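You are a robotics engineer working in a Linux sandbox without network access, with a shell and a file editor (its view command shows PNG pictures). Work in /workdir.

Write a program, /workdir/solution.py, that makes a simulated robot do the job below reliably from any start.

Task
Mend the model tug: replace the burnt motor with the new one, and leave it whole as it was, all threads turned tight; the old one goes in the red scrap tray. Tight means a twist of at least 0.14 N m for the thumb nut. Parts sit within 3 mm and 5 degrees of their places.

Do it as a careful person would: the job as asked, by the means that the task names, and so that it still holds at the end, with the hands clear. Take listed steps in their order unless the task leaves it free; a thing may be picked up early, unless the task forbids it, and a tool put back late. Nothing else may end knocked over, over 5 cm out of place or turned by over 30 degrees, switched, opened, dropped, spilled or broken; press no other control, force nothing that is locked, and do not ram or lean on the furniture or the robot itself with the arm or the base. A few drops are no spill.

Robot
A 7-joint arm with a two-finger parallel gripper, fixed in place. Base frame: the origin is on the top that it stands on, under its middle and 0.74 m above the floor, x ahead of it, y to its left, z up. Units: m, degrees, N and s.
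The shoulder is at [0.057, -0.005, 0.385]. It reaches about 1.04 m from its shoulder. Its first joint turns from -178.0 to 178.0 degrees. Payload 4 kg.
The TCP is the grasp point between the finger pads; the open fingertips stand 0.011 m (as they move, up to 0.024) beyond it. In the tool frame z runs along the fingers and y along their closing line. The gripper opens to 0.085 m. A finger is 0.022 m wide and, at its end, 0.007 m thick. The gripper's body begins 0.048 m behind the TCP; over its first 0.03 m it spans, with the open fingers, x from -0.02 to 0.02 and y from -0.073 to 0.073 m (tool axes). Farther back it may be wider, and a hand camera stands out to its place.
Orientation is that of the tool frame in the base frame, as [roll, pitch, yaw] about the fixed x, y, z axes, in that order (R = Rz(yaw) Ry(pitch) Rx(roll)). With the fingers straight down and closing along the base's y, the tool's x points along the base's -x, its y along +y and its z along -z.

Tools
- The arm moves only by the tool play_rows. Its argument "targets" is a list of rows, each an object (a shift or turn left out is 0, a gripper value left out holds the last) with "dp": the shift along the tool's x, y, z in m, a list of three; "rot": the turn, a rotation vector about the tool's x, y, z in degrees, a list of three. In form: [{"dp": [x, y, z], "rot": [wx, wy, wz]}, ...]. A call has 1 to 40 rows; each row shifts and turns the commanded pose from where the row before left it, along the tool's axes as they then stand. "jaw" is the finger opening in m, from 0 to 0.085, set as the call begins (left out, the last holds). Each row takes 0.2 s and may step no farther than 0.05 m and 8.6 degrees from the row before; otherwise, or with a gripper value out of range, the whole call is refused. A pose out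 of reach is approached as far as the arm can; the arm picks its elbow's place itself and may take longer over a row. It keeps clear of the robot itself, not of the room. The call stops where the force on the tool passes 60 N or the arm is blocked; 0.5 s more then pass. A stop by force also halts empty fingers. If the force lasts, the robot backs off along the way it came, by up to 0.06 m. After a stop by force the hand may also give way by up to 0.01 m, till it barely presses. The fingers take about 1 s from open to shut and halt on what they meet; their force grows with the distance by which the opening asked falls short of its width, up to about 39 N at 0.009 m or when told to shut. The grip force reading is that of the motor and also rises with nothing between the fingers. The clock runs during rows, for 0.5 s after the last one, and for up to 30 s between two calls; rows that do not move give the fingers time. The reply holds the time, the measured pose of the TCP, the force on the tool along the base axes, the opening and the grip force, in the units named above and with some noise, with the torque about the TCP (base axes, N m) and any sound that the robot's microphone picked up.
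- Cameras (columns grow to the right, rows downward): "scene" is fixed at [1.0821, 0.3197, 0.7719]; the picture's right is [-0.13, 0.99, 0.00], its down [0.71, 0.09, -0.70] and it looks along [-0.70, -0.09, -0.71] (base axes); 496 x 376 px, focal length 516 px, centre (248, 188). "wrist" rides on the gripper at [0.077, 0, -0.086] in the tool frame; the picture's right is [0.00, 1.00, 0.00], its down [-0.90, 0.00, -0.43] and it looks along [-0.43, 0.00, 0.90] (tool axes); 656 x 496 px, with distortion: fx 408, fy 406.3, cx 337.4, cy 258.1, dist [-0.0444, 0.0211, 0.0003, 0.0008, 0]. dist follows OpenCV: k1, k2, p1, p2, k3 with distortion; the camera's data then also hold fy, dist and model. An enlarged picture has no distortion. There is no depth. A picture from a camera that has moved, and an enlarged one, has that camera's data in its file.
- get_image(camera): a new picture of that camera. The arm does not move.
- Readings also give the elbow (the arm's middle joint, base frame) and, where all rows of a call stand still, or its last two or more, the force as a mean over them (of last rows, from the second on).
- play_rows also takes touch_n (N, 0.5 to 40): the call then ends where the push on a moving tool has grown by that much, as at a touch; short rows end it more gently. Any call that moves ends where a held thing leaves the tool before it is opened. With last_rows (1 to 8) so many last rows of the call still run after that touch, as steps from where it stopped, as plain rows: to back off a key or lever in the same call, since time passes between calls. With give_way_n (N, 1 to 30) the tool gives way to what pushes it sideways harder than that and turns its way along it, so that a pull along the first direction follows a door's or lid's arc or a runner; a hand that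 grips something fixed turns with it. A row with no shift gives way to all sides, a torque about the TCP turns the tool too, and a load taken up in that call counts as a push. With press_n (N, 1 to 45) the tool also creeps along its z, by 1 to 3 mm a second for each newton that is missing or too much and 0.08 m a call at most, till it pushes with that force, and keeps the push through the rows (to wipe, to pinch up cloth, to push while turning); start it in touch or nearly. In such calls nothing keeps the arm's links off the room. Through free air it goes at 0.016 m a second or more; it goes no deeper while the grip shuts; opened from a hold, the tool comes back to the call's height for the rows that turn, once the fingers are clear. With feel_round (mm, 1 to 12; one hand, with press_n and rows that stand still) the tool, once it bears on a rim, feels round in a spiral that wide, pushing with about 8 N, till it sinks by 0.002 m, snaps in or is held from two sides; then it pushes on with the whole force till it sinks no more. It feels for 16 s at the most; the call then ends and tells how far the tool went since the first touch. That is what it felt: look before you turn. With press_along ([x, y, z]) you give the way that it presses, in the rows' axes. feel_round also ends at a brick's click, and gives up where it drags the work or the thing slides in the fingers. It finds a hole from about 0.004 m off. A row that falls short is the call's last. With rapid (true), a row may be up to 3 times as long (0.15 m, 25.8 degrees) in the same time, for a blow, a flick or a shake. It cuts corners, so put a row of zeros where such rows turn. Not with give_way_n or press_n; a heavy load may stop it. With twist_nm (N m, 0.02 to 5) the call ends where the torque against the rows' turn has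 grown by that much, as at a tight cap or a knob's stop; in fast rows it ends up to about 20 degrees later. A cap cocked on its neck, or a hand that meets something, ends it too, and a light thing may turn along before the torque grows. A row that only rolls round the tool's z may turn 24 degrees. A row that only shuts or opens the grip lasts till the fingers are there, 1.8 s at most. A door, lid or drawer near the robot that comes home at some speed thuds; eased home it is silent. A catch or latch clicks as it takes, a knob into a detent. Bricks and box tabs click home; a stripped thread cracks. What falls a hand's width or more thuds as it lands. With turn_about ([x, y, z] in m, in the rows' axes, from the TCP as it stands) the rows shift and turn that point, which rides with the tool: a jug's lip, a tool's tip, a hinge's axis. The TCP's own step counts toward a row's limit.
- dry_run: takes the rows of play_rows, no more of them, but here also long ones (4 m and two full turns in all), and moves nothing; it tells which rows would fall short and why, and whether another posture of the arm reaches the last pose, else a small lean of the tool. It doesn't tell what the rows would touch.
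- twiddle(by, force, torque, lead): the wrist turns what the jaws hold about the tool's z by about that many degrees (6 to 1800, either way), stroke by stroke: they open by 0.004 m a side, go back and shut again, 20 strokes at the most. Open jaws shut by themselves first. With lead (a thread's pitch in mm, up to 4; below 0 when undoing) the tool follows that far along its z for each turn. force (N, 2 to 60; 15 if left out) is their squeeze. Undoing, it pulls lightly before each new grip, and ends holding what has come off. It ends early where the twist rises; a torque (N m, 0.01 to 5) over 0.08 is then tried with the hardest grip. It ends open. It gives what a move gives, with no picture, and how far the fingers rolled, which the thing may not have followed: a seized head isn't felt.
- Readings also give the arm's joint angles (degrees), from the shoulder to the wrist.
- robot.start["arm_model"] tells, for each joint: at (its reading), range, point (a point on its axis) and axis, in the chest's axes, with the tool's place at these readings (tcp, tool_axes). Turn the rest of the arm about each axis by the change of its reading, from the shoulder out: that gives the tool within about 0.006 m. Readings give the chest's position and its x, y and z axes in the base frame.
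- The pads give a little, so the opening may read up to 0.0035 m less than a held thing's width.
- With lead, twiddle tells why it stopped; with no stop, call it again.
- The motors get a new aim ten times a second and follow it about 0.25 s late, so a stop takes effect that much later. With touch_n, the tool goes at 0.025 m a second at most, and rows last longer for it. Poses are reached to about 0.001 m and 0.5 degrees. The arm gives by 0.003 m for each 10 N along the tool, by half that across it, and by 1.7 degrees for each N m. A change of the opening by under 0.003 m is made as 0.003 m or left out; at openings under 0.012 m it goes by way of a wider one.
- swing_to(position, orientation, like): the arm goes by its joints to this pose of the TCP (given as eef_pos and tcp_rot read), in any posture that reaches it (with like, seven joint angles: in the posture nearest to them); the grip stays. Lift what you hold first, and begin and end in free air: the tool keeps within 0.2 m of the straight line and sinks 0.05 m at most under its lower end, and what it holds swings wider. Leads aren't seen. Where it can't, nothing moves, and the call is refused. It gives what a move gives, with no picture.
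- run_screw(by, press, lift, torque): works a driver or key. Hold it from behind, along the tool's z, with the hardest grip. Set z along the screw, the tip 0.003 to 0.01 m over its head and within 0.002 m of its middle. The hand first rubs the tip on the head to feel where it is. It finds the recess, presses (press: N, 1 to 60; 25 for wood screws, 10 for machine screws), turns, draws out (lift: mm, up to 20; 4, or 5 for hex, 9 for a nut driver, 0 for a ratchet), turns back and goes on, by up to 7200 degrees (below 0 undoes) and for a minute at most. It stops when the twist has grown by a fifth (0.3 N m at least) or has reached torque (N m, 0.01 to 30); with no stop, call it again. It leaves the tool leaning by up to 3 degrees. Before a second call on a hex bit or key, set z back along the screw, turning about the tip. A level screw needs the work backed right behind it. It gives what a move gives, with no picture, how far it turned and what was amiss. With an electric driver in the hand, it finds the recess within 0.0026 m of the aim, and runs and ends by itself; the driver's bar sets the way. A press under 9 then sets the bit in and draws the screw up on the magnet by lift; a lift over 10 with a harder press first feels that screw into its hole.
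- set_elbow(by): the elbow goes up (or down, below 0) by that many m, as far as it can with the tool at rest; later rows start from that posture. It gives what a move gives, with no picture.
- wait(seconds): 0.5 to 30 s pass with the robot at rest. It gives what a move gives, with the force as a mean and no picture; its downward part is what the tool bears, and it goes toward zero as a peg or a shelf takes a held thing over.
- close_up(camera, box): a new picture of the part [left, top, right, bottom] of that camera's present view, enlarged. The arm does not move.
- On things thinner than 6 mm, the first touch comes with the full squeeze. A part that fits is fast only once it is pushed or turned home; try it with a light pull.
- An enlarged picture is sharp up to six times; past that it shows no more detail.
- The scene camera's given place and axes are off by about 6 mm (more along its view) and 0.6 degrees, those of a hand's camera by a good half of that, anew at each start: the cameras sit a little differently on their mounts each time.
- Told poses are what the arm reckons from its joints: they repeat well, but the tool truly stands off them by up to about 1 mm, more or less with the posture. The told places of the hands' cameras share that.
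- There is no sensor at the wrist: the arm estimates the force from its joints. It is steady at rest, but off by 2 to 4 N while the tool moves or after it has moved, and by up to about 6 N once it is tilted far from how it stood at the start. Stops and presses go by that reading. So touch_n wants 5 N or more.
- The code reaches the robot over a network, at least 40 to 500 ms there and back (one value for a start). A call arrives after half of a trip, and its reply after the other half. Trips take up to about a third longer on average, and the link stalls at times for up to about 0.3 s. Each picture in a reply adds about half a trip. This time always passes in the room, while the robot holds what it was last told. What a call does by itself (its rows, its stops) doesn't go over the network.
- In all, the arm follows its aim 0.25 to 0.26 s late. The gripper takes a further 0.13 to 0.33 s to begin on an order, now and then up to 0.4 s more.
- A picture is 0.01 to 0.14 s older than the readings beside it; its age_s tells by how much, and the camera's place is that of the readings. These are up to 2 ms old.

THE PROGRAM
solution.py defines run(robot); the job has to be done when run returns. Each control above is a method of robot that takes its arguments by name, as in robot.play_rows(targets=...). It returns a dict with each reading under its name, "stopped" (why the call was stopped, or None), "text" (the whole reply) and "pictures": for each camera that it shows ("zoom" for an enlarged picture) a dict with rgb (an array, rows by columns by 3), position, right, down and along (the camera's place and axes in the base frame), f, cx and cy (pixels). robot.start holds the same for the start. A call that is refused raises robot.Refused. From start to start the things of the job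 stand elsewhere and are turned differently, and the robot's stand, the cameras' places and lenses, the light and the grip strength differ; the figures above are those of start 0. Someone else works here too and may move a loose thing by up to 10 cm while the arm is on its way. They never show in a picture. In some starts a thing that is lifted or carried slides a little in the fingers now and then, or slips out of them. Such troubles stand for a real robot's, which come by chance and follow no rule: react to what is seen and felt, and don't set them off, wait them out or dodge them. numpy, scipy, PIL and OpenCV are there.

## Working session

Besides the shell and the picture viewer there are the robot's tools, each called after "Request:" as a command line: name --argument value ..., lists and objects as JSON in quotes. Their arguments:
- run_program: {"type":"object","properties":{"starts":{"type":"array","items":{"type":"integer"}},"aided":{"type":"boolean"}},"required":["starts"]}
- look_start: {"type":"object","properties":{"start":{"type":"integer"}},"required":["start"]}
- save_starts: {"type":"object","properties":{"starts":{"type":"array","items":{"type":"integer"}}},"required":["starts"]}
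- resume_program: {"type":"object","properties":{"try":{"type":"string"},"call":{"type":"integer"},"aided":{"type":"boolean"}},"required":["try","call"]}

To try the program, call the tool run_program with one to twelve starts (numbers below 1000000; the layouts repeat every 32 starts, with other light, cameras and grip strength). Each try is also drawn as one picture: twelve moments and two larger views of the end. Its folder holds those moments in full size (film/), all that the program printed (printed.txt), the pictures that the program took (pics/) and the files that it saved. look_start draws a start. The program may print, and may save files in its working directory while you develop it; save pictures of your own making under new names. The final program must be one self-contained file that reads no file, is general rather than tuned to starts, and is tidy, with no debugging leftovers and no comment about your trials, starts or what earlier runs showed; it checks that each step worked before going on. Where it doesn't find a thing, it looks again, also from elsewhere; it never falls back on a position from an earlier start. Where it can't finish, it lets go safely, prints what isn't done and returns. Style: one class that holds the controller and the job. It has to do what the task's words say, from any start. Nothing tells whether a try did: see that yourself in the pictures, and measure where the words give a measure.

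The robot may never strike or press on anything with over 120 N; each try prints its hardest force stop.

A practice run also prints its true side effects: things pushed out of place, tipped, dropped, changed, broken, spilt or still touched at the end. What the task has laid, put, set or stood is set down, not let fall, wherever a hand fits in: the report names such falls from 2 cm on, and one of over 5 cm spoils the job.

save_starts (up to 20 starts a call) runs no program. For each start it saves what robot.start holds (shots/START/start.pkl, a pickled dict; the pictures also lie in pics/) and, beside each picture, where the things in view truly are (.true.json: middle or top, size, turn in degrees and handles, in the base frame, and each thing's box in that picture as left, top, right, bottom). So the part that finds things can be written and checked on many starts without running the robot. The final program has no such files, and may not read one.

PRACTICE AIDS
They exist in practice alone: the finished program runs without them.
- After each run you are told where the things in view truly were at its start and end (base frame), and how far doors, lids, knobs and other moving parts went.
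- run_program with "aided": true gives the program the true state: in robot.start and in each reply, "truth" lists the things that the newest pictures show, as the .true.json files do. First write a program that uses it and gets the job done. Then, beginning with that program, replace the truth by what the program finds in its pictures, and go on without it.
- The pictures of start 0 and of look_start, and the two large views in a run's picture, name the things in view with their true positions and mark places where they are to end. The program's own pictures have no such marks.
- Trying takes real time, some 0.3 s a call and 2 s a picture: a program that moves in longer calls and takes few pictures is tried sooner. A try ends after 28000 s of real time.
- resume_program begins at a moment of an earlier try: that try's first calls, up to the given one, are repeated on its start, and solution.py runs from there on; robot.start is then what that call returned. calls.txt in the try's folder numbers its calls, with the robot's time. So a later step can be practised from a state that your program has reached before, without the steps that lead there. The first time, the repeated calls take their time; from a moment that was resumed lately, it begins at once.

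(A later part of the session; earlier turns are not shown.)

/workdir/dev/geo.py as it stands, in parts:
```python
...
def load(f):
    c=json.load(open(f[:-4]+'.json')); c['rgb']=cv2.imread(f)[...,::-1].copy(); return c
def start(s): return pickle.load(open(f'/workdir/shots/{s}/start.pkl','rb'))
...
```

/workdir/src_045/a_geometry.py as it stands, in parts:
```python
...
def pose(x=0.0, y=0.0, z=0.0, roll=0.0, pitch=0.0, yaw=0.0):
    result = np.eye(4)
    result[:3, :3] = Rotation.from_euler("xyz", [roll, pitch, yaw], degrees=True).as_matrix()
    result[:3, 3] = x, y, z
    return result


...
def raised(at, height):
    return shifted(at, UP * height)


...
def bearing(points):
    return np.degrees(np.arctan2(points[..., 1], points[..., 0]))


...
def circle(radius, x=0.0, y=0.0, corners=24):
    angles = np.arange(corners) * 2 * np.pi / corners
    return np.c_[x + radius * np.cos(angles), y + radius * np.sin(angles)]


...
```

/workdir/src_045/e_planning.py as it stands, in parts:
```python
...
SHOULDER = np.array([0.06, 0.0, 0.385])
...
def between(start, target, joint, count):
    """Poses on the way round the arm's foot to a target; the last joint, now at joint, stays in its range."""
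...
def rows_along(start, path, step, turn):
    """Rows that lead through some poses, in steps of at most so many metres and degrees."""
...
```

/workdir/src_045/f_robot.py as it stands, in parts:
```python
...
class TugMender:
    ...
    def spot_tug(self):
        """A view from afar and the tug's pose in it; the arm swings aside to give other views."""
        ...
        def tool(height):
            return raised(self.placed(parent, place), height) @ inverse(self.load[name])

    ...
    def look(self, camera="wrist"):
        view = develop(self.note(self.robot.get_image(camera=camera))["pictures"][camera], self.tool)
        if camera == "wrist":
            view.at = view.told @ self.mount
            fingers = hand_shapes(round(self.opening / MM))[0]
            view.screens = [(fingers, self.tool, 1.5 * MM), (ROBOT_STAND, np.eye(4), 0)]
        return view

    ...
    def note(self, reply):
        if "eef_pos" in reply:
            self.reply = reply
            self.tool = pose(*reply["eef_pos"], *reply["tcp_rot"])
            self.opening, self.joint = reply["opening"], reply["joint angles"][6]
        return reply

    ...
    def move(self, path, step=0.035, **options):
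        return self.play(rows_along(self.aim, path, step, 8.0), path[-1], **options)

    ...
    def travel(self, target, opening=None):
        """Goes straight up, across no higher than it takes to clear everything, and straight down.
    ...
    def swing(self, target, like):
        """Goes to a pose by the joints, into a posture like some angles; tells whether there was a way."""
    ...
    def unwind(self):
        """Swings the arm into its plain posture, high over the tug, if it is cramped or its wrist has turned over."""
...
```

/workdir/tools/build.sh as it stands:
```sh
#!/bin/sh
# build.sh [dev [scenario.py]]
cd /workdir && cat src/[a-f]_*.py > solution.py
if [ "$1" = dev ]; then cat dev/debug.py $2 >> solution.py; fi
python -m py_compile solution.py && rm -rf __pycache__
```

View /workdir/runs/046_start307/film.png

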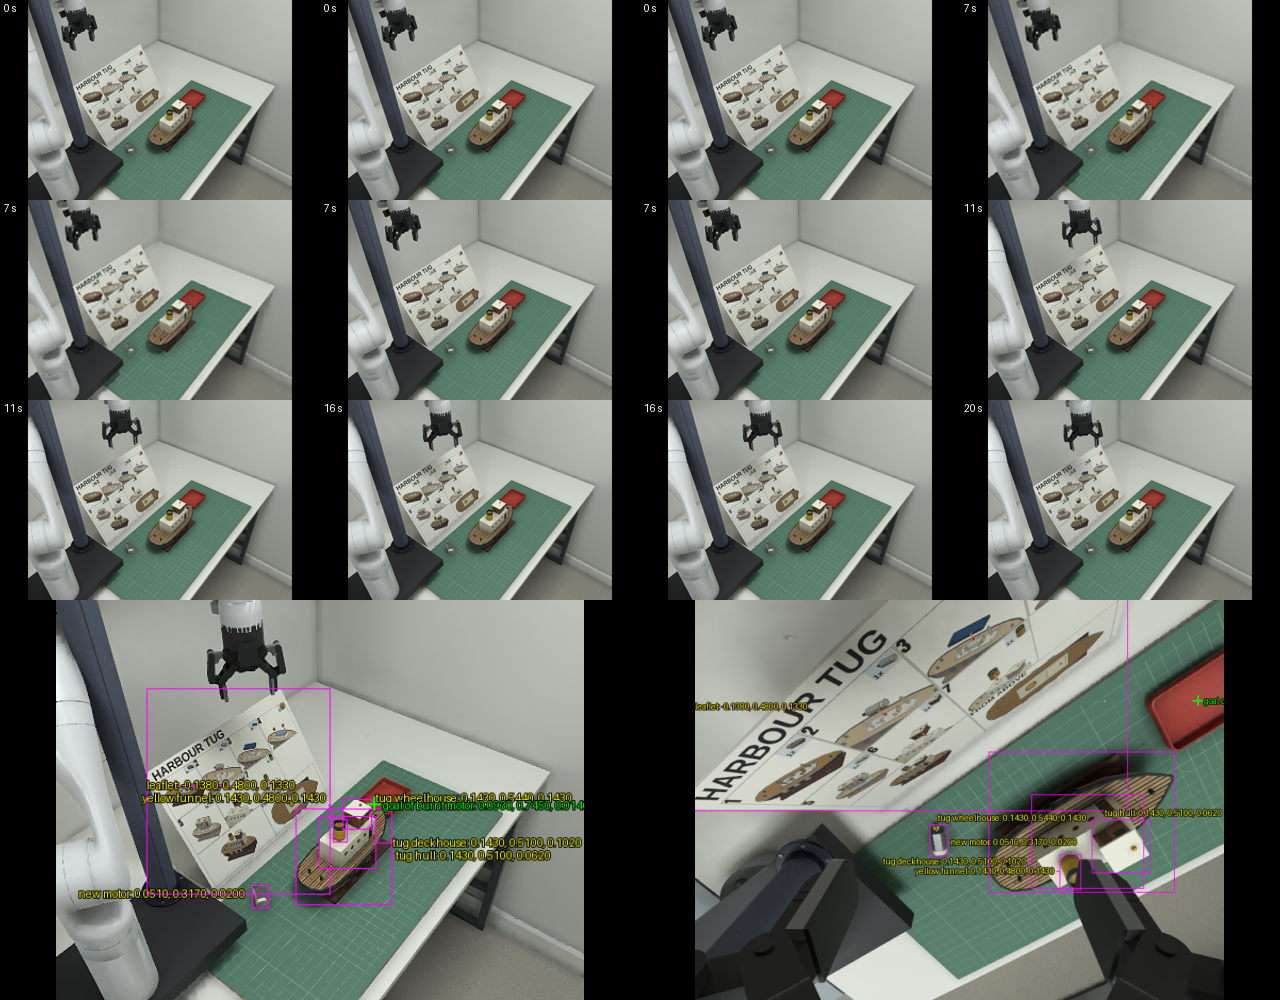

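```bash
cd /workdir && cat > /tmp/st.py <<'E'
import pickle,glob,numpy as np,json
np.set_printoptions(precision=3,suppress=True,linewidth=200)
for d in sorted(glob.glob('shots/*'),key=lambda s:int(s.split('/')[1])):
    s=pickle.load(open(d+'/start.pkl','rb'))
    tj=glob.glob(d+'/**/*.true.json',recursive=True)
    hull=None
    for t in tj:
        T=json.load(open(t))
        T=T if isinstance(T,list) else T.get('things',T)
        for x in T:
            if isinstance(x,dict) and 'hull' in x.get('name',''): hull=x
    n=int(d.split('/')[1])
    print(n,n%32,s['eef_pos'],s['tcp_rot'],s['joint angles'],hull and {k:hull[k] for k in hull if k in('middle','turn','top')})
s=pickle.load(open('shots/0/start.pkl','rb'))
print(s['arm_model'])
E
python /tmp/st.py
```

```text
0 0 [0.5365, 0.0251, 0.3711] [-180.0, 0.1, -179.9] [-29.7, 35.7, -58.0, 80.1, 30.1, 80.4, 151.9] {}
1 1 [0.4827, 0.2493, 0.3867] [-180.0, 0.0, 179.9] [14.9, 28.3, -25.8, 75.7, 12.1, 78.7, 139.7] None
2 2 [-0.1691, -0.4277, 0.3264] [-180.0, 0.0, -179.9] [-115.6, 27.6, 4.3, 85.3, -2.1, 67.2, -59.8] {}
3 3 [0.1895, 0.4189, 0.3903] [180.0, 0.1, -180.0] [68.5, 19.0, -5.9, 86.5, 2.0, 74.6, 105.4] {}
4 4 [0.5424, 0.0284, 0.3589] [-179.9, -0.1, -180.0] [-26.8, 35.4, -53.0, 80.4, 28.3, 78.1, 153.3] {}
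5 5 [0.4392, 0.1562, 0.36] [180.0, 0.0, 179.9] [-12.0, 23.3, -48.6, 94.6, 18.4, 70.3, 139.5] {}
6 6 [0.215, 0.4067, 0.3753] [179.9, 0.0, 180.0] [64.9, 19.1, -5.6, 89.2, 1.9, 71.7, 109.2] {}
7 7 [0.4842, 0.2462, 0.3558] [180.0, 0.0, -179.9] [16.1, 28.9, -22.4, 80.0, 11.1, 73.3, 140.9] {}
8 8 [0.3237, -0.3265, 0.3671] [-180.0, 0.0, -180.0] [-48.7, 17.2, 3.4, 93.3, -1.1, 69.5, -127.7] {}
9 9 [-0.1313, 0.3519, 0.4087] [179.9, 0.1, -180.0] [79.7, 20.8, -54.4, 89.7, 17.4, 78.3, 44.1] None
10 10 [0.4574, 0.2935, 0.3824] [179.9, 0.0, 179.9] [27.9, 27.3, -13.6, 76.0, 6.3, 77.4, 138.4] {}
11 11 [0.4099, 0.0866, 0.4137] [-180.0, 0.1, 179.9] [-42.0, 23.9, -78.8, 95.4, 23.8, 80.5, 139.9] {}
12 12 [0.4843, -0.2186, 0.3524] [-179.9, 0.0, -179.8] [-7.2, 26.9, 31.2, 84.7, -14.2, 72.3, -139.8] {}
13 13 [0.4229, 0.2193, 0.3068] [179.9, 0.0, 180.0] [11.6, 24.0, -27.0, 98.6, 12.2, 60.3, 137.3] {}
14 14 [0.3594, 0.2886, 0.3533] [179.8, 0.0, 179.9] [38.6, 17.7, -6.7, 95.5, 2.0, 66.8, 134.1] {}
15 15 [0.4809, -0.2534, 0.3883] [180.0, 0.1, -180.0] [-12.4, 27.2, 30.7, 77.0, -13.8, 79.3, -137.2] {}
16 16 [0.3537, -0.3078, 0.3878] [-180.0, 0.0, 180.0] [-45.0, 17.1, 2.1, 89.4, -0.7, 73.5, -132.8] {}
17 17 [0.4862, 0.2425, 0.383] [-180.0, 0.1, 179.8] [13.7, 28.3, -26.1, 76.4, 12.3, 77.9, 140.2] {}
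18 18 [0.3311, 0.3189, 0.3932] [-180.0, 0.0, 180.0] [46.4, 16.2, -4.0, 89.8, 1.2, 74.0, 129.4] None
19 19 [0.3693, 0.2856, 0.3106] [180.0, 0.0, -180.0] [35.8, 21.3, -9.3, 99.1, 3.9, 60.0, 133.7] {}
20 20 [0.1574, 0.4135, 0.4045] [-180.0, 0.0, 180.0] [74.1, 16.6, -3.3, 87.1, 1.0, 76.3, 102.5] {}
21 21 [0.2687, 0.3726, 0.3978] [-180.0, 0.1, -180.0] [56.8, 17.2, -5.1, 87.6, 1.6, 75.3, 117.8] {}
22 22 [0.5034, -0.206, 0.3157] [-180.0, 0.1, 179.9] [-3.7, 30.9, 34.1, 86.5, -18.1, 68.1, -139.3] {}
23 23 [0.4575, 0.0457, 0.3918] [180.0, 0.0, 180.0] [-37.2, 25.4, -64.1, 91.9, 23.2, 77.4, 150.2] {}
24 24 [-0.1483, 0.4593, 0.3098] [-180.0, 0.0, 180.0] [100.3, 33.1, -23.2, 82.1, 13.5, 67.5, 54.7] {}
25 25 [0.4168, 0.2471, 0.4002] [180.0, -0.1, 179.9] [18.3, 19.6, -22.9, 85.3, 7.7, 76.7, 138.1] {}
26 26 [0.541, -0.047, 0.3487] [-180.0, 0.0, 179.9] [24.7, 31.9, 50.3, 84.2, -24.8, 75.6, -152.6] {}
27 27 [0.2648, 0.458, 0.3443] [179.9, 0.0, 180.0] [67.0, 28.9, 2.0, 79.6, -1.0, 71.5, 115.0] {}
28 28 [0.3589, 0.4078, 0.3086] [180.0, 0.0, -180.0] [47.0, 31.9, -10.9, 82.2, 6.3, 66.5, 121.3] {}
29 29 [0.0347, 0.4313, 0.3396] [-179.9, 0.0, 180.0] [89.0, 20.6, -5.9, 93.9, 2.2, 65.7, 84.6] {}
30 30 [0.4432, 0.3154, 0.3835] [180.0, 0.1, 180.0] [34.9, 27.0, -7.2, 75.6, 3.4, 77.5, 137.9] {}
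31 31 [0.5031, -0.131, 0.3288] [179.7, 0.2, 180.0] [18.0, 31.6, 55.2, 91.1, -27.4, 71.6, -137.9] None
291 3 [0.0042, 0.4601, 0.39] [179.9, 0.0, 180.0] [93.9, 22.2, -4.2, 81.7, 1.7, 76.1, 81.7] {}
297 9 [-0.1405, 0.4377, 0.3438] [-180.0, 0.1, -180.0] [95.7, 29.6, -30.1, 83.1, 15.2, 71.4, 52.5] {}
306 18 [0.1375, 0.4388, 0.329] [-180.0, 0.0, 180.0] [74.6, 22.9, -7.4, 92.6, 3.2, 64.7, 97.2] {}
307 19 [-0.2163, 0.3827, 0.4045] [-180.0, 0.0, 180.0] [152.3, 25.9, 42.5, 79.1, -17.3, 81.7, 69.7] None
308 20 [0.3462, 0.4188, 0.3334] [-180.0, 0.0, -180.0] [57.7, 30.1, 3.6, 79.6, -1.9, 70.4, 126.1] {}
312 24 [-0.0063, 0.4893, 0.3355] [-179.9, 0.1, 180.0] [94.1, 28.6, -5.6, 82.0, 2.9, 69.6, 80.0] {}
315 27 [0.4053, 0.3619, 0.341] [-180.0, 0.0, -180.0] [45.7, 28.9, -0.8, 80.2, 0.4, 70.9, 133.4] {}
316 28 [0.3051, 0.3438, 0.3465] [-180.0, 0.0, 180.0] [50.6, 18.9, -5.0, 95.1, 1.7, 66.1, 123.9] {}
317 29 [0.1197, 0.4444, 0.306] [-180.0, 0.0, 179.9] [77.4, 24.6, -6.9, 94.5, 3.3, 61.0, 94.6] {}
323 3 [0.1732, 0.4027, 0.3467] [180.0, 0.0, -180.0] [70.5, 18.4, -4.9, 95.8, 1.7, 65.9, 104.2] {}
329 9 [0.1201, 0.4438, 0.3976] [-180.0, 0.0, 180.0] [80.8, 19.8, -1.9, 83.8, 0.7, 76.4, 97.3] {}
338 18 [0.09, 0.4507, 0.3586] [-179.9, 0.0, 179.9] [81.8, 22.1, -6.0, 87.9, 2.4, 70.2, 91.7] {}
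339 19 [0.1938, 0.3767, 0.3382] [-180.0, 0.0, -180.0] [66.0, 16.6, -5.5, 100.1, 1.7, 63.4, 107.9] {}
340 20 [-0.0908, 0.4505, 0.3334] [-180.0, 0.0, 179.9] [95.9, 27.5, -19.2, 85.9, 9.4, 68.1, 63.3] {}
344 24 [-0.1897, 0.3874, 0.3491] [180.0, -0.1, -180.0] [92.2, 31.5, -49.2, 86.4, 24.4, 73.3, 35.8] {}
347 27 [-0.0869, 0.4517, 0.3282] [-180.0, 0.0, -179.9] [97.4, 27.4, -16.1, 86.6, 7.9, 67.1, 65.3] {}
348 28 [0.4285, 0.2712, 0.3855] [-180.0, 0.0, 180.0] [22.3, 23.0, -20.7, 83.0, 8.2, 75.4, 136.4] None
349 29 [0.3179, 0.3106, 0.329] [180.0, 0.0, -180.0] [44.7, 17.8, -7.1, 100.3, 2.4, 62.1, 127.4] {}
372 20 [0.0622, 0.4557, 0.3899] [180.0, 0.0, -180.0] [86.8, 21.2, -4.0, 83.2, 1.5, 75.6, 89.1] {}
404 20 [0.2142, 0.3982, 0.3877] [179.9, 0.0, -179.9] [66.5, 17.4, -2.9, 89.0, 0.9, 73.5, 110.5] {}
{'at': [-29.73, 35.7, -58.01, 80.13, 30.14, 80.43, 151.86], 'range': [[-175.0, 175.0], [-126.0, 126.0], [-175.0, 175.0], [2.0, 145.0], [-175.0, 175.0], [-117.0, 117.0], [-175.0, 175.0]], 'point': [[0.06, 0.0, -0.1283], [0.0573, -0.0047, 0.0], [0.1608, -0.0711, 0.1709], [0.2652, -0.1268, 0.3449], [0.4443, -0.0246, 0.3136], [0.5363, 0.0249, 0.2961], [0.5364, 0.025, 0.1286]], 'axis': [[0.0, 0.0, 1.0], [0.4958, 0.8684, 0.0], [-0.5067, 0.2893, -0.8121], [-0.3355, 0.8016, 0.4949], [-0.8693, -0.4658, 0.1653], [-0.4724, 0.8814, -0.0003], [-0.0009, -0.0001, 1.0]], 'slides': [False, False, False, False, False, False, False], 'tcp': [0.5365, 0.0251, -0.0134], 'tool_axes': [[-1.0, -0.0008, -0.0009], [-0.0008, 1.0, 0.0001], [0.0009, 0.0001, -1.0]]}
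```

```bash
cd /workdir
cat > dev/sc_probe.py <<'E'
def scenario(m):
    def sw(target, like):
        turn = Rotation.from_matrix(target[:3, :3]).as_euler("xyz", degrees=True)
        try:
            r=m.note(m.robot.swing_to(position=target[:3, 3].tolist(), orientation=turn.tolist(), like=like)); m.aim=m.tool
            print('ok', r['t'], r['joint angles'], r['stopped']); return True
        except m.robot.Refused as e: print('refused', str(e)[:300]); return False
    scene,tug=m.spot_tug(); m.board=tug
    print(m.reply['joint angles'])
    heading=float(bearing(tug[:3,3]-SHOULDER)); now=float(bearing(m.tool[:3,3]-SHOULDER))
    for b in (now,heading):
        for r,z in ((0.37,0.42),(0.40,0.44),(0.34,0.40)):
            if sw(pose(*SHOULDER,yaw=b)@pose(r,0,z-0.385,roll=180),[b,8,0,100,0,72,0]): break
    m.world={'hull':tug}
    m.travel(tug @ pose(z=0.32, roll=180), 0.085); print(m.reply['joint angles'])
E
tools/build.sh dev dev/sc_probe.py
```

```text
(no output)
```

Request:
run_program --starts '[276,307]' --aided true

```text
start 276: the program ran to its end; ended at 10 s after 8 calls; force stops 0; side effects: none; picture: runs/047_start276/film.png
truly, at the start (base frame, m): new motor middle [0.002, 0.331, 0.02], turned -162.0 degrees; tug deckhouse middle [0.093, 0.51, 0.102], turned 90.0 degrees; tug wheelhouse middle [0.093, 0.544, 0.143], turned 90.0 degrees; yellow funnel middle [0.093, 0.48, 0.143], turned 90.0 degrees; tug tray top [0.043, 0.745, 0.014], turned 90.0 degrees; leaflet middle [-0.211, 0.585, 0.133], turned 84.0 degrees
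truly, at the end (base frame, m): new motor middle [0.002, 0.331, 0.02], turned -162.0 degrees; tug deckhouse middle [0.093, 0.51, 0.102], turned 90.0 degrees; tug wheelhouse middle [0.093, 0.544, 0.143], turned 90.0 degrees; yellow funnel middle [0.093, 0.48, 0.143], turned 90.0 degrees; tug tray top [0.043, 0.745, 0.014], turned 90.0 degrees; leaflet middle [-0.211, 0.585, 0.133], turned 84.0 degrees; tug hull middle [0.093, 0.51, 0.062], turned 90.0 degrees
[133.7, 15.0, -0.1, 87.9, 0.0, 77.0, 46.1]
refused it found no way there; nothing moved
refused it found no way there; nothing moved
refused it found no way there; nothing moved
refused it found no way there; nothing moved
refused it found no way there; nothing moved
refused it found no way there; nothing moved
Traceback (most recent call last):
  File "solution.py", line 1783, in travel
    self.move([at_height(tool, level) for tool in stage], **jaw)
    ~~~~~~~~~^^^^^^^^^^^^^^^^^^^^^^^^^^^^^^^^^^^^^^^^^^^^^^^^^^^
  File "solution.py", line 1751, in move
    return self.play(rows_along(self.aim, path, step, 8.0), path[-1], **options)
           ~~~~~~~~~^^^^^^^^^^^^^^^^^^^^^^^^^^^^^^^^^^^^^^^^^^^^^^^^^^^^^^^^^^^^
  File "solution.py", line 1897, in _play2
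    try: return _play(m, rows, end, **o)
                ~~~~~^^^^^^^^^^^^^^^^^^^
  File "solution.py", line 1747, in play
    raise InterruptedError(stop or "the arm did not get there")
InterruptedError: the arm did not get there
t 9.7 pics 1

start 307: the program ran to its end; ended at 7 s after 8 calls; force stops 0; side effects: none; picture: runs/047_start307/film.png
truly, at the start (base frame, m): new motor middle [0.051, 0.317, 0.02], turned -31.0 degrees; tug deckhouse middle [0.143, 0.51, 0.102], turned 90.0 degrees; tug wheelhouse middle [0.143, 0.544, 0.143], turned 90.0 degrees; yellow funnel middle [0.143, 0.48, 0.143], turned 90.0 degrees; tug tray top [0.093, 0.745, 0.014], turned 90.0 degrees; leaflet middle [-0.138, 0.48, 0.133], turned 91.0 degrees
truly, at the end (base frame, m): new motor middle [0.051, 0.317, 0.02], turned -31.0 degrees; tug deckhouse middle [0.143, 0.51, 0.102], turned 90.0 degrees; tug wheelhouse middle [0.143, 0.544, 0.143], turned 90.0 degrees; yellow funnel middle [0.143, 0.48, 0.143], turned 90.0 degrees; tug tray top [0.093, 0.745, 0.014], turned 90.0 degrees; leaflet middle [-0.138, 0.48, 0.133], turned 91.0 degrees
[152.3, 25.9, 42.5, 79.1, -17.3, 81.7, 69.7]
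refused it found no way there; nothing moved
refused it found no way there; nothing moved
refused it found no way there; nothing moved
refused it found no way there; nothing moved
refused it found no way there; nothing moved
refused it found no way there; nothing moved
Traceback (most recent call last):
  File "solution.py", line 1783, in travel
    self.move([at_height(tool, level) for tool in stage], **jaw)
    ~~~~~~~~~^^^^^^^^^^^^^^^^^^^^^^^^^^^^^^^^^^^^^^^^^^^^^^^^^^^
  File "solution.py", line 1751, in move
    return self.play(rows_along(self.aim, path, step, 8.0), path[-1], **options)
           ~~~~~~~~~^^^^^^^^^^^^^^^^^^^^^^^^^^^^^^^^^^^^^^^^^^^^^^^^^^^^^^^^^^^^
  File "solution.py", line 1897, in _play2
    try: return _play(m, rows, end, **o)
                ~~~~~^^^^^^^^^^^^^^^^^^^
  File "solution.py", line 1747, in play
    raise InterruptedError(stop or "the arm did not get there")
InterruptedError: stopped in row 1: the arm was blocked (upper arm on something outside); the commanded pose is now the measured one
t 7.4 pics 1
```

View /workdir/runs/047_start276/film.png

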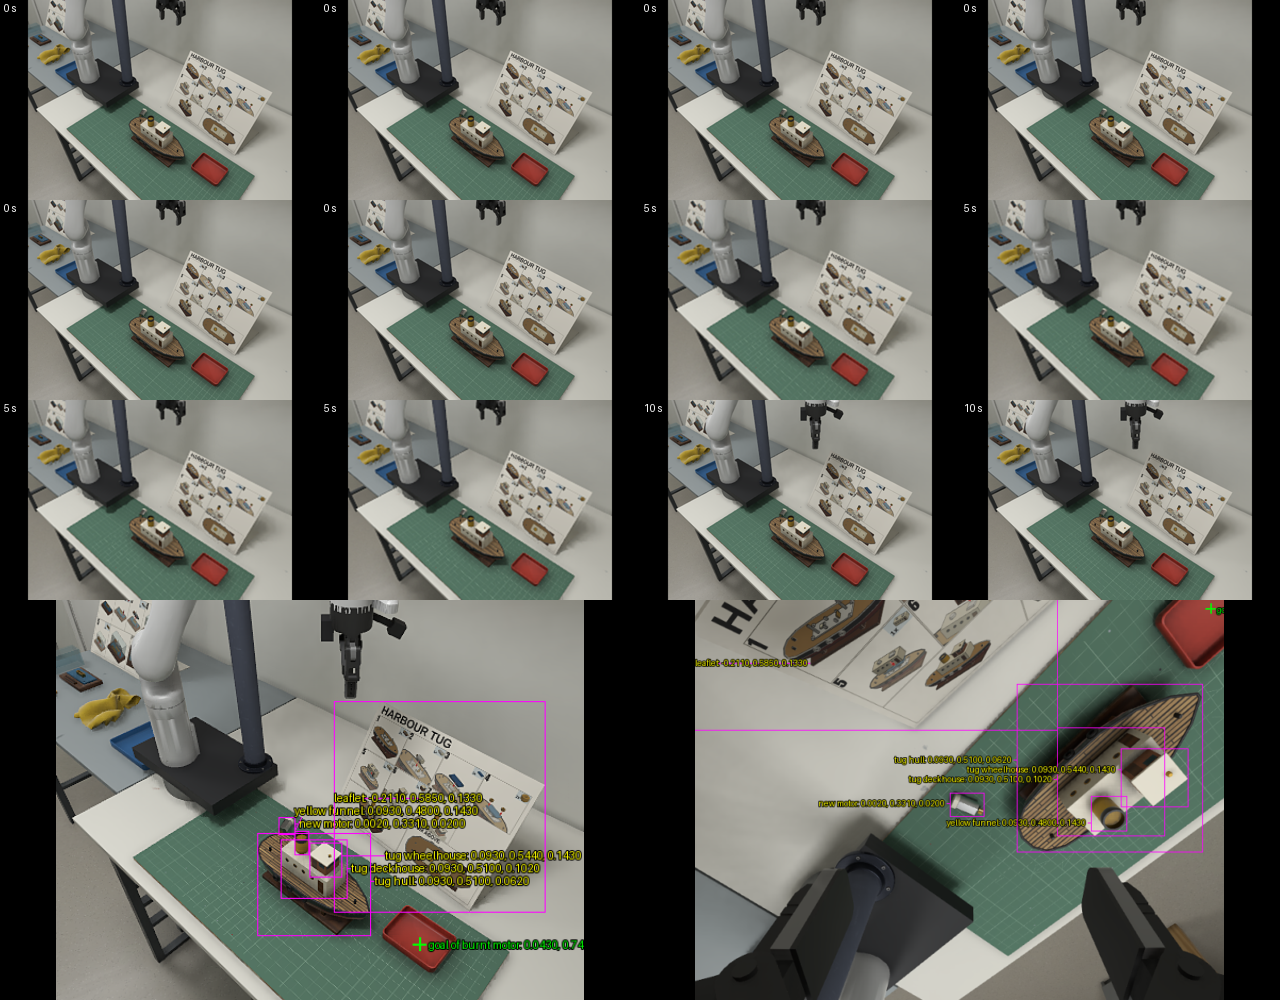

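```bash
cd /workdir && cat > dev/sc_probe.py <<'E'
def scenario(m):
    m.board=np.eye(4)
    for p,b in (((0.45,0.45,0.62),215),((0.25,0.55,0.62),235)):
      for up in (10,):
        t=pose(*p,yaw=b)@pose(pitch=90-up)@pose(yaw=180)
        print(m.swing(t,[45,20,0,100,0,60,0]) , m.reply['joint angles'])
        m.look()
E
tools/build.sh dev dev/sc_probe.py
```

```text
(no output)
```

Request:
run_program --starts '[1]' --aided true

```text
start 1: the program ran to its end; ended at 0 s after 4 calls; force stops 0; side effects: none; picture: runs/048_start1/film.png
truly, at the start (base frame, m): new motor middle [0.319, -0.109, 0.02], turned -37.0 degrees; tug deckhouse middle [0.51, -0.143, 0.102], turned 0.0 degrees; tug wheelhouse middle [0.544, -0.143, 0.143], turned 0.0 degrees; yellow funnel middle [0.48, -0.143, 0.143], turned 0.0 degrees; tug tray top [0.745, -0.093, 0.014], turned 0.0 degrees; leaflet middle [0.545, 0.121, 0.133], turned 0.0 degrees
truly, at the end (base frame, m): new motor middle [0.319, -0.109, 0.02], turned -37.0 degrees; tug deckhouse middle [0.51, -0.143, 0.102], turned 0.0 degrees; tug wheelhouse middle [0.544, -0.143, 0.143], turned 0.0 degrees; yellow funnel middle [0.48, -0.143, 0.143], turned 0.0 degrees; tug tray top [0.745, -0.093, 0.014], turned 0.0 degrees; leaflet middle [0.545, 0.121, 0.133], turned 0.0 degrees
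False [14.9, 28.3, -25.8, 75.7, 12.1, 78.7, 139.7]
False [14.9, 28.3, -25.8, 75.7, 12.1, 78.7, 139.7]
t 0.0 pics 2
```

```bash
cd /workdir && cat > dev/sc_probe.py <<'E'
def scenario(m):
    m.board=np.eye(4)
    top=pose(0.15,0.25,0.72,roll=180,yaw=70)
    m.move(between(m.aim,top,m.joint,12)); print(m.reply['joint angles'])
    r=None
    for y in (0.14,0.2,0.26,0.32):
        line=[]
        for x in (0.06,0.0,-0.06,-0.12,-0.18):
            a=pose(x,y,0.74,roll=180,yaw=bearing(np.array([x,y,0])-SHOULDER))
            path=[a]+[raised(a,-0.02*k) for k in range(1,26)]
            r=m.robot.dry_run(targets=rows_along(m.aim,path,1.0,170))
            s=r.get('would fall short')
            line.append(str(s)[:75])
        print(y,*line,sep='\n   ')
    print(r['text'][:600])
E
tools/build.sh dev dev/sc_probe.py
```

```text
(no output)
```

Request:
run_program --starts '[1]' --aided true

```text
start 1: the program ran to its end; ended at 1 s after 1 calls; force stops 0; side effects: none; picture: runs/049_start1/film.png
truly, at the start (base frame, m): new motor middle [0.319, -0.109, 0.02], turned -37.0 degrees; tug deckhouse middle [0.51, -0.143, 0.102], turned 0.0 degrees; tug wheelhouse middle [0.544, -0.143, 0.143], turned 0.0 degrees; yellow funnel middle [0.48, -0.143, 0.143], turned 0.0 degrees; tug tray top [0.745, -0.093, 0.014], turned 0.0 degrees; leaflet middle [0.545, 0.121, 0.133], turned 0.0 degrees
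truly, at the end (base frame, m): new motor middle [0.319, -0.109, 0.02], turned -37.0 degrees; tug deckhouse middle [0.51, -0.143, 0.102], turned 0.0 degrees; tug wheelhouse middle [0.544, -0.143, 0.143], turned 0.0 degrees; yellow funnel middle [0.48, -0.143, 0.143], turned 0.0 degrees; tug tray top [0.745, -0.093, 0.014], turned 0.0 degrees; leaflet middle [0.545, 0.121, 0.133], turned 0.0 degrees
Traceback (most recent call last):
  File "solution.py", line 1927, in scenario
    m.move(between(m.aim,top,m.joint,12)); print(m.reply['joint angles'])
    ~~~~~~^^^^^^^^^^^^^^^^^^^^^^^^^^^^^^^
  File "solution.py", line 1751, in move
    return self.play(rows_along(self.aim, path, step, 8.0), path[-1], **options)
           ~~~~~~~~~^^^^^^^^^^^^^^^^^^^^^^^^^^^^^^^^^^^^^^^^^^^^^^^^^^^^^^^^^^^^
  File "solution.py", line 1897, in _play2
    try: return _play(m, rows, end, **o)
                ~~~~~^^^^^^^^^^^^^^^^^^^
  File "solution.py", line 1747, in play
    raise InterruptedError(stop or "the arm did not get there")
InterruptedError: stopped in row 5: the arm was blocked (forearm on something outside); the commanded pose is now the measured one
t 1.4 pics 0
```

```bash
cd /workdir && cat runs/049_start1/detail.txt; cat runs/049_start1/calls.txt; grep -rl "something outside" runs/*/detail.txt runs/*/printed.txt; cat > /tmp/sheet.py <<'E'
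import pickle,numpy as np,cv2
ims=[pickle.load(open(f'shots/{n}/start.pkl','rb'))['pictures']['scene']['rgb'] for n in (1,2,9,18,24,31,307,348,344,340,297,27)]
ims=[cv2.resize(i,(420,318)) for i in ims]
cv2.imwrite('view/a.png',np.vstack([np.hstack(ims[i:i+4]) for i in (0,4,8)])[...,::-1])
E
python /tmp/sheet.py
```

```text
   1.4 STOP stopped in row 5: the arm was blocked (forearm on something outside); the commanded pose is now the measured one
1 1.4 s play_rows
runs/028_start5/detail.txt
runs/046_start307/detail.txt
runs/047_start307/detail.txt
runs/049_start1/detail.txt
runs/047_start307/printed.txt
runs/049_start1/printed.txt
```

View /workdir/view/a.png

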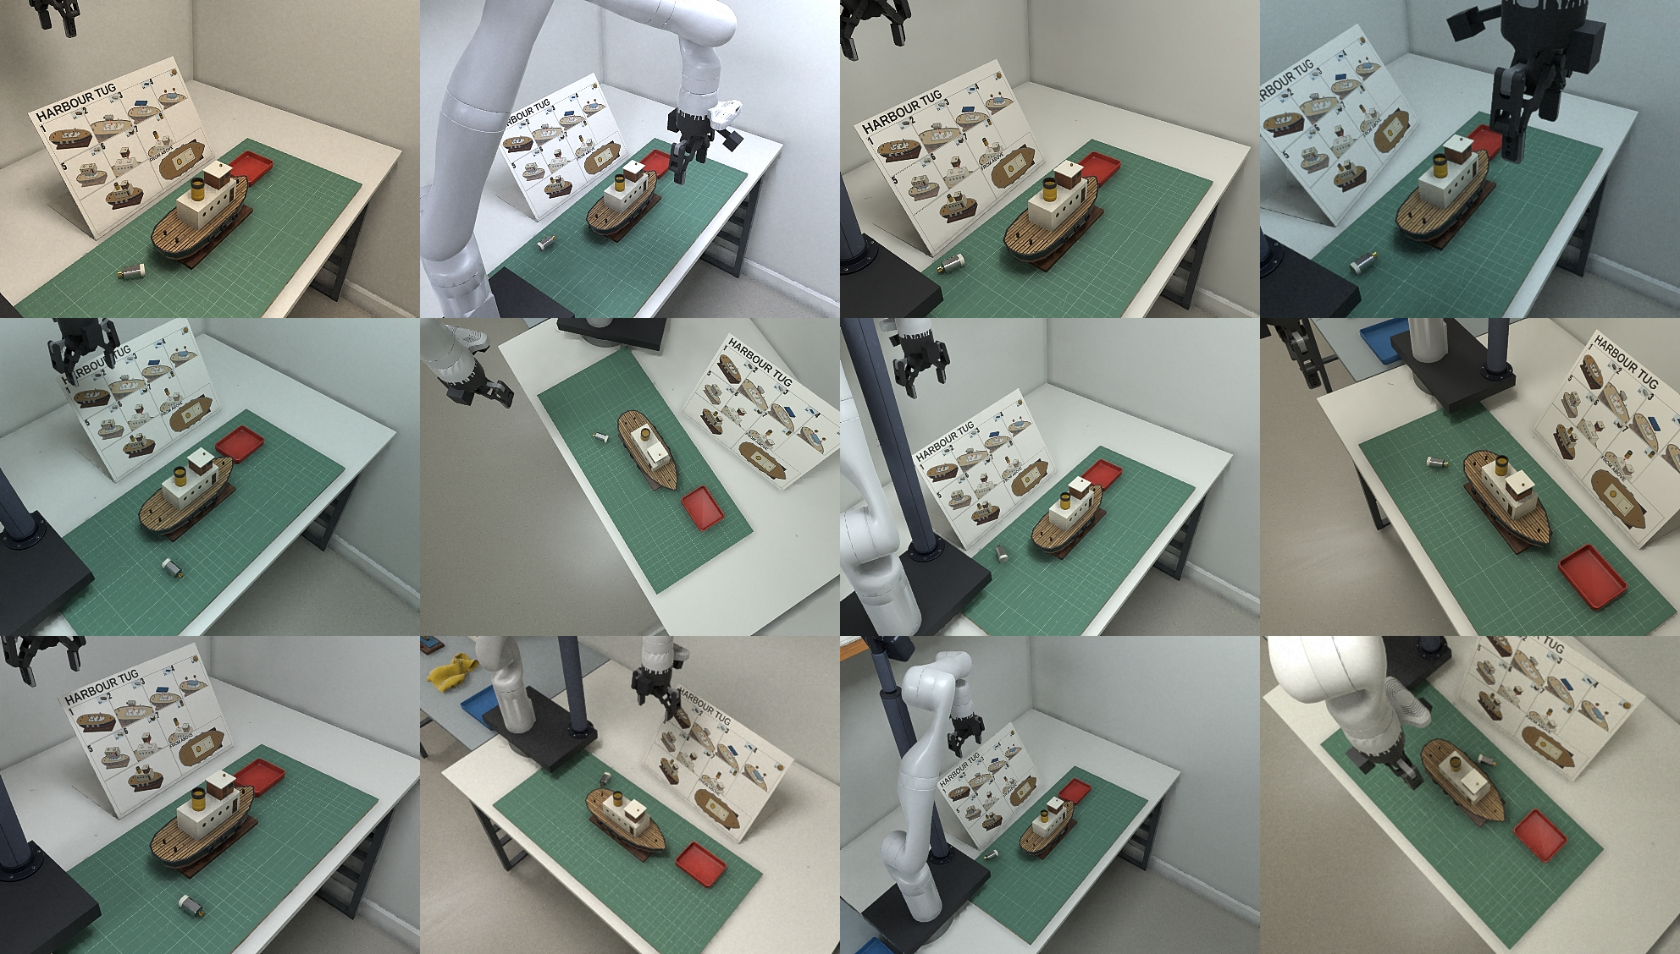

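```bash
cd /workdir && cat > /tmp/mast.py <<'E'
import pickle,numpy as np,cv2
s=pickle.load(open('shots/297/start.pkl','rb')); p=s['pictures']['scene']
print({k:v for k,v in p.items() if k!='rgb'}, s['elbow'])
im=cv2.resize(p['rgb'],None,fx=3,fy=3,interpolation=cv2.INTER_CUBIC)[...,::-1].copy()
def pr(q):
    d=np.array(q)-p['position']; z=d@p['along']
    return (int(3*(p['cx']+p['f']*(d@p['right'])/z)),int(3*(p['cy']+p['f']*(d@p['down'])/z)))
for z in np.arange(0.1,0.95,0.1):
    u=pr((-0.045,0.165,z)); cv2.circle(im,u,4,(0,0,255),-1); cv2.putText(im,'%.1f'%z,u,0,0.7,(0,255,255),2)
cv2.circle(im,pr(s['elbow']),6,(255,0,0),-1)
cv2.imwrite('view/a.png',im[:,:900])
E
python /tmp/mast.py; grep -B3 -A3 "something outside" runs/028_start5/detail.txt | cut -c1-250
```

```text
{'position': array([ 0.7834, -0.3157,  1.2895]), 'right': array([0.8002, 0.5997, 0.    ]), 'down': array([ 0.4294, -0.5729, -0.6981]), 'along': array([-0.4187,  0.5586, -0.716 ]), 'f': 516.5, 'cx': 248.0, 'cy': 188.0, 'age_s': 0.113} [0.0457, 0.2051, 0.7519]
 409.2 plan fore nut aside -> [grip w21 c20 None (90.0 110.0 21.0|-15.0 -90.0 0.0)]  
 418.1 travel (131.5 116.7 66.8|180.0 -64.0 0.1) 0.037 -> None j7 -69 pred -14 
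 418.1 track #44 fore nut (148.5 116.8 17.1|-180.0 -0.0 -179.9)  -> [0.7502 (148.8 117.0 17.1|-180.0 -0.0 -179.9)]  
 423.2 STOP stopped in row 6: the arm was blocked (forearm on something outside); the commanded pose is now the measured one
 425.2 ASTRAY (143.1 128.9 43.2|-172.6 -66.1 -7.0) wanted (138.0 121.0 31.8|-175.8 -65.3 -4.1) rows 7 [53.3, 91.5, 48.4, 123.1, -11.2, -68.1, -64.6] [53.1, 93.9, 45.8, 119.7, -15.2, -67.7, -63.7] t: 425.2 eef_pos: [0.6526, 0.0861, 0.0432] tcp_rot: [-
 425.2 lower (131.9 117.0 31.8|180.0 -64.0 0.1) [10 10] !! InterruptedError('the arm did not get there')
 425.2 pick fore nut grip w21 c20 !! InterruptedError('the arm did not get there')
```

View /workdir/view/a.png

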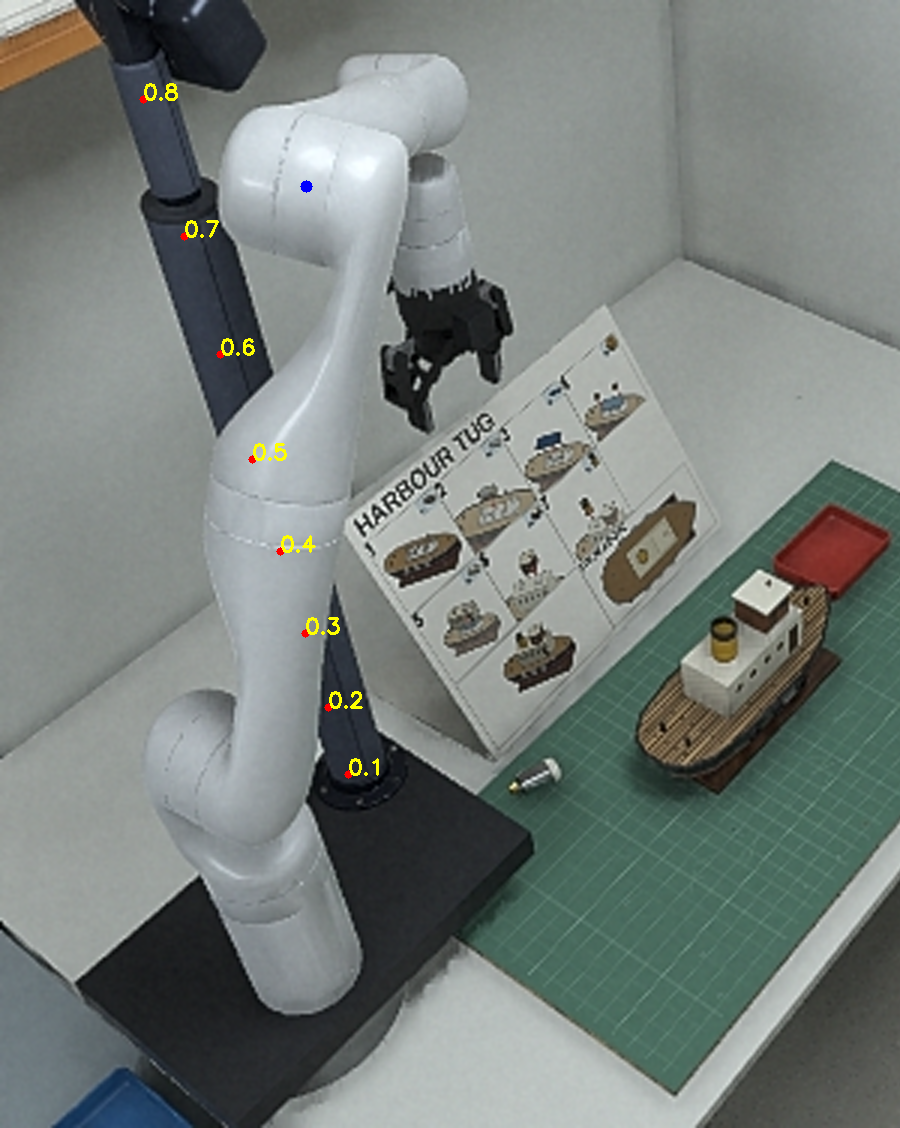

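```bash
cd /workdir && cat > /tmp/shelf.py <<'E'
import pickle,numpy as np,cv2,json,glob
s=pickle.load(open('shots/297/start.pkl','rb')); p=s['pictures']['scene']
def on(u,v,z):
    d=p['along']+p['right']*(u/3-p['cx'])/p['f']+p['down']*(v/3-p['cy'])/p['f']
    return (p['position']+d*(z-p['position'][2])/d[2]).round(3)
for z in (0.76,0.79,0.82): print(z,on(0,88,z),on(100,43,z),'top',on(0,60,z+0.02))
print('wall',on(0,757,0),on(683,258,0))
print('mast foot',on(362,778,0.105),on(362,778,0.11))
print(open(glob.glob('shots/297/**/*scene*.true.json',recursive=True)[0]).read()[:900])
E
python /tmp/shelf.py
```

```text
0.76 [-0.204  0.156  0.76 ] [-0.202  0.237  0.76 ] top [-0.199  0.161  0.78 ]
0.79 [-0.148  0.129  0.79 ] [-0.146  0.205  0.79 ] top [-0.141  0.132  0.81 ]
0.82 [-0.092  0.102  0.82 ] [-0.09   0.174  0.82 ] top [-0.083  0.104  0.84 ]
wall [-0.42   0.004  0.   ] [-0.41  1.13  0.  ]
mast foot [-0.028  0.168  0.105] [-0.025  0.166  0.11 ]
{"time_s": 0.0, "things": [{"name": "new motor", "centre": [0.033, 0.302, 0.02], "size": [0.051, 0.024, 0.02], "yaw": 70.0, "tilt": 0, "foot_top_z": [0.01, 0.03], "box": [170, 253, 187, 265]}, {"name": "tug deckhouse", "centre": [0.143, 0.51, 0.102], "size": [0.127, 0.058, 0.06], "yaw": 90.0, "tilt": 0, "foot_top_z": [0.072, 0.132], "box": [227, 201, 267, 240]}, {"name": "tug wheelhouse", "centre": [0.143, 0.544, 0.143], "size": [0.046, 0.044, 0.04], "yaw": 90.0, "tilt": 0, "foot_top_z": [0.123, 0.163], "box": [244, 190, 264, 212]}, {"name": "yellow funnel", "centre": [0.143, 0.48, 0.143], "size": [0.028, 0.027, 0.04], "yaw": 90.0, "tilt": 0, "foot_top_z": [0.123, 0.163], "box": [237, 205, 246, 221]}, {"name": "tug tray", "top": [0.093, 0.745, 0.014], "size": [0.114, 0.084], "yaw": 90.0}, {"name": "leaflet", "centre": [-0.132, 0.507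, 0.133], "size": [0.42, 0.193, 0.265], "yaw": 94.0, "ti
```

```bash
cd /workdir
cat > dev/sc_probe.py <<'E'
def scenario(m):
    def sw(target, like):
        turn = Rotation.from_matrix(target[:3, :3]).as_euler("xyz", degrees=True)
        try:
            r=m.note(m.robot.swing_to(position=target[:3, 3].tolist(), orientation=turn.tolist(), like=like)); m.aim=m.tool
            print('ok', r['t'], r['joint angles'], r['stopped']); return True
        except m.robot.Refused as e: print('refused', str(e)[:300]); return False
    scene,tug=m.spot_tug(); m.board=tug
    print(m.reply['joint angles'])
    for h,r,z,j in ((165,0.20,0.38,(-13,123,70)),(165,0.06,0.54,(-34,102,111)),(60,0.06,0.54,(-34,102,111)),(60,0.20,0.38,(-13,123,70))):
        sw(pose(0.06,0,0,yaw=h)@pose(r,0,z,roll=180,yaw=90),[h,j[0],0,j[1],0,j[2],90])
    m.world={'hull':tug}; m.cramped=True; m.unwind(); print(m.reply['joint angles'])
    m.travel(tug @ pose(z=0.32, roll=180), 0.085); print(m.reply['joint angles'])
E
tools/build.sh dev dev/sc_probe.py
```

```text
(no output)
```

Request:
run_program --starts '[276,307]' --aided true

```text
start 276: the program ran to its end; ended at 29 s after 9 calls; force stops 0; side effects: none; picture: runs/050_start276/film.png
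truly, at the start (base frame, m): new motor middle [0.002, 0.331, 0.02], turned -162.0 degrees; tug deckhouse middle [0.093, 0.51, 0.102], turned 90.0 degrees; tug wheelhouse middle [0.093, 0.544, 0.143], turned 90.0 degrees; yellow funnel middle [0.093, 0.48, 0.143], turned 90.0 degrees; tug tray top [0.043, 0.745, 0.014], turned 90.0 degrees; leaflet middle [-0.211, 0.585, 0.133], turned 84.0 degrees
truly, at the end (base frame, m): new motor middle [0.002, 0.331, 0.02], turned -162.0 degrees; tug deckhouse middle [0.093, 0.51, 0.102], turned 90.0 degrees; tug wheelhouse middle [0.093, 0.544, 0.143], turned 90.0 degrees; yellow funnel middle [0.093, 0.48, 0.143], turned 90.0 degrees; tug tray top [0.043, 0.745, 0.014], turned 90.0 degrees; tug hull middle [0.093, 0.51, 0.062], turned 90.0 degrees; tug repair board middle [0.123, 0.51, 0.005], turned 90.0 degrees; leaflet middle [-0.211, 0.585, 0.133], turned 84.0 degrees; red scrap tray middle [0.043, 0.745, 0.021], turned 90.0 degrees
[133.7, 15.0, -0.1, 87.9, 0.0, 77.0, 46.1]
ok 7.3 [162.8, -13.3, -1.3, 122.7, -0.3, 70.5, 90.9] None
ok 10.4 [161.0, -33.8, -0.5, 102.3, -0.3, 111.3, 93.3] None
ok 15.9 [60.5, -33.6, 0.4, 102.4, 0.3, 111.3, 89.9] None
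ok 19.0 [60.1, -13.2, 0.2, 122.7, 0.1, 70.5, 90.1] None
[85.2, 18.7, -2.5, 84.9, 0.8, 76.5, -0.5]
[84.7, 30.7, -3.8, 81.3, 2.1, 68.2, 1.1]
t 28.7 pics 1

start 307: the program ran to its end; ended at 26 s after 9 calls; force stops 0; side effects: none; picture: runs/050_start307/film.png
truly, at the start (base frame, m): new motor middle [0.051, 0.317, 0.02], turned -31.0 degrees; tug deckhouse middle [0.143, 0.51, 0.102], turned 90.0 degrees; tug wheelhouse middle [0.143, 0.544, 0.143], turned 90.0 degrees; yellow funnel middle [0.143, 0.48, 0.143], turned 90.0 degrees; tug tray top [0.093, 0.745, 0.014], turned 90.0 degrees; leaflet middle [-0.138, 0.48, 0.133], turned 91.0 degrees
truly, at the end (base frame, m): new motor middle [0.051, 0.317, 0.02], turned -31.0 degrees; tug deckhouse middle [0.143, 0.51, 0.102], turned 90.0 degrees; tug wheelhouse middle [0.143, 0.544, 0.143], turned 90.0 degrees; yellow funnel middle [0.143, 0.48, 0.143], turned 90.0 degrees; tug tray top [0.093, 0.745, 0.014], turned 90.0 degrees; tug hull middle [0.143, 0.51, 0.062], turned 90.0 degrees; tug repair board middle [0.173, 0.51, 0.005], turned 90.0 degrees; leaflet middle [-0.138, 0.48, 0.133], turned 91.0 degrees; red scrap tray middle [0.093, 0.745, 0.021], turned 90.0 degrees
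[152.3, 25.9, 42.5, 79.1, -17.3, 81.7, 69.7]
ok 6.2 [164.6, -13.2, 0.1, 122.7, 0.0, 70.5, 90.5] None
ok 9.0 [161.0, -33.6, -0.3, 102.3, -0.3, 111.3, 93.6] None
ok 14.2 [60.7, -33.5, 0.5, 102.3, 0.1, 111.4, 89.9] None
ok 17.0 [60.4, -13.0, 0.7, 122.7, 0.0, 70.5, 90.5] None
[78.4, 18.8, 0.2, 84.8, -0.1, 76.6, 0.3]
[76.7, 33.8, -2.8, 75.5, 1.7, 70.6, 9.5]
t 25.8 pics 1
```

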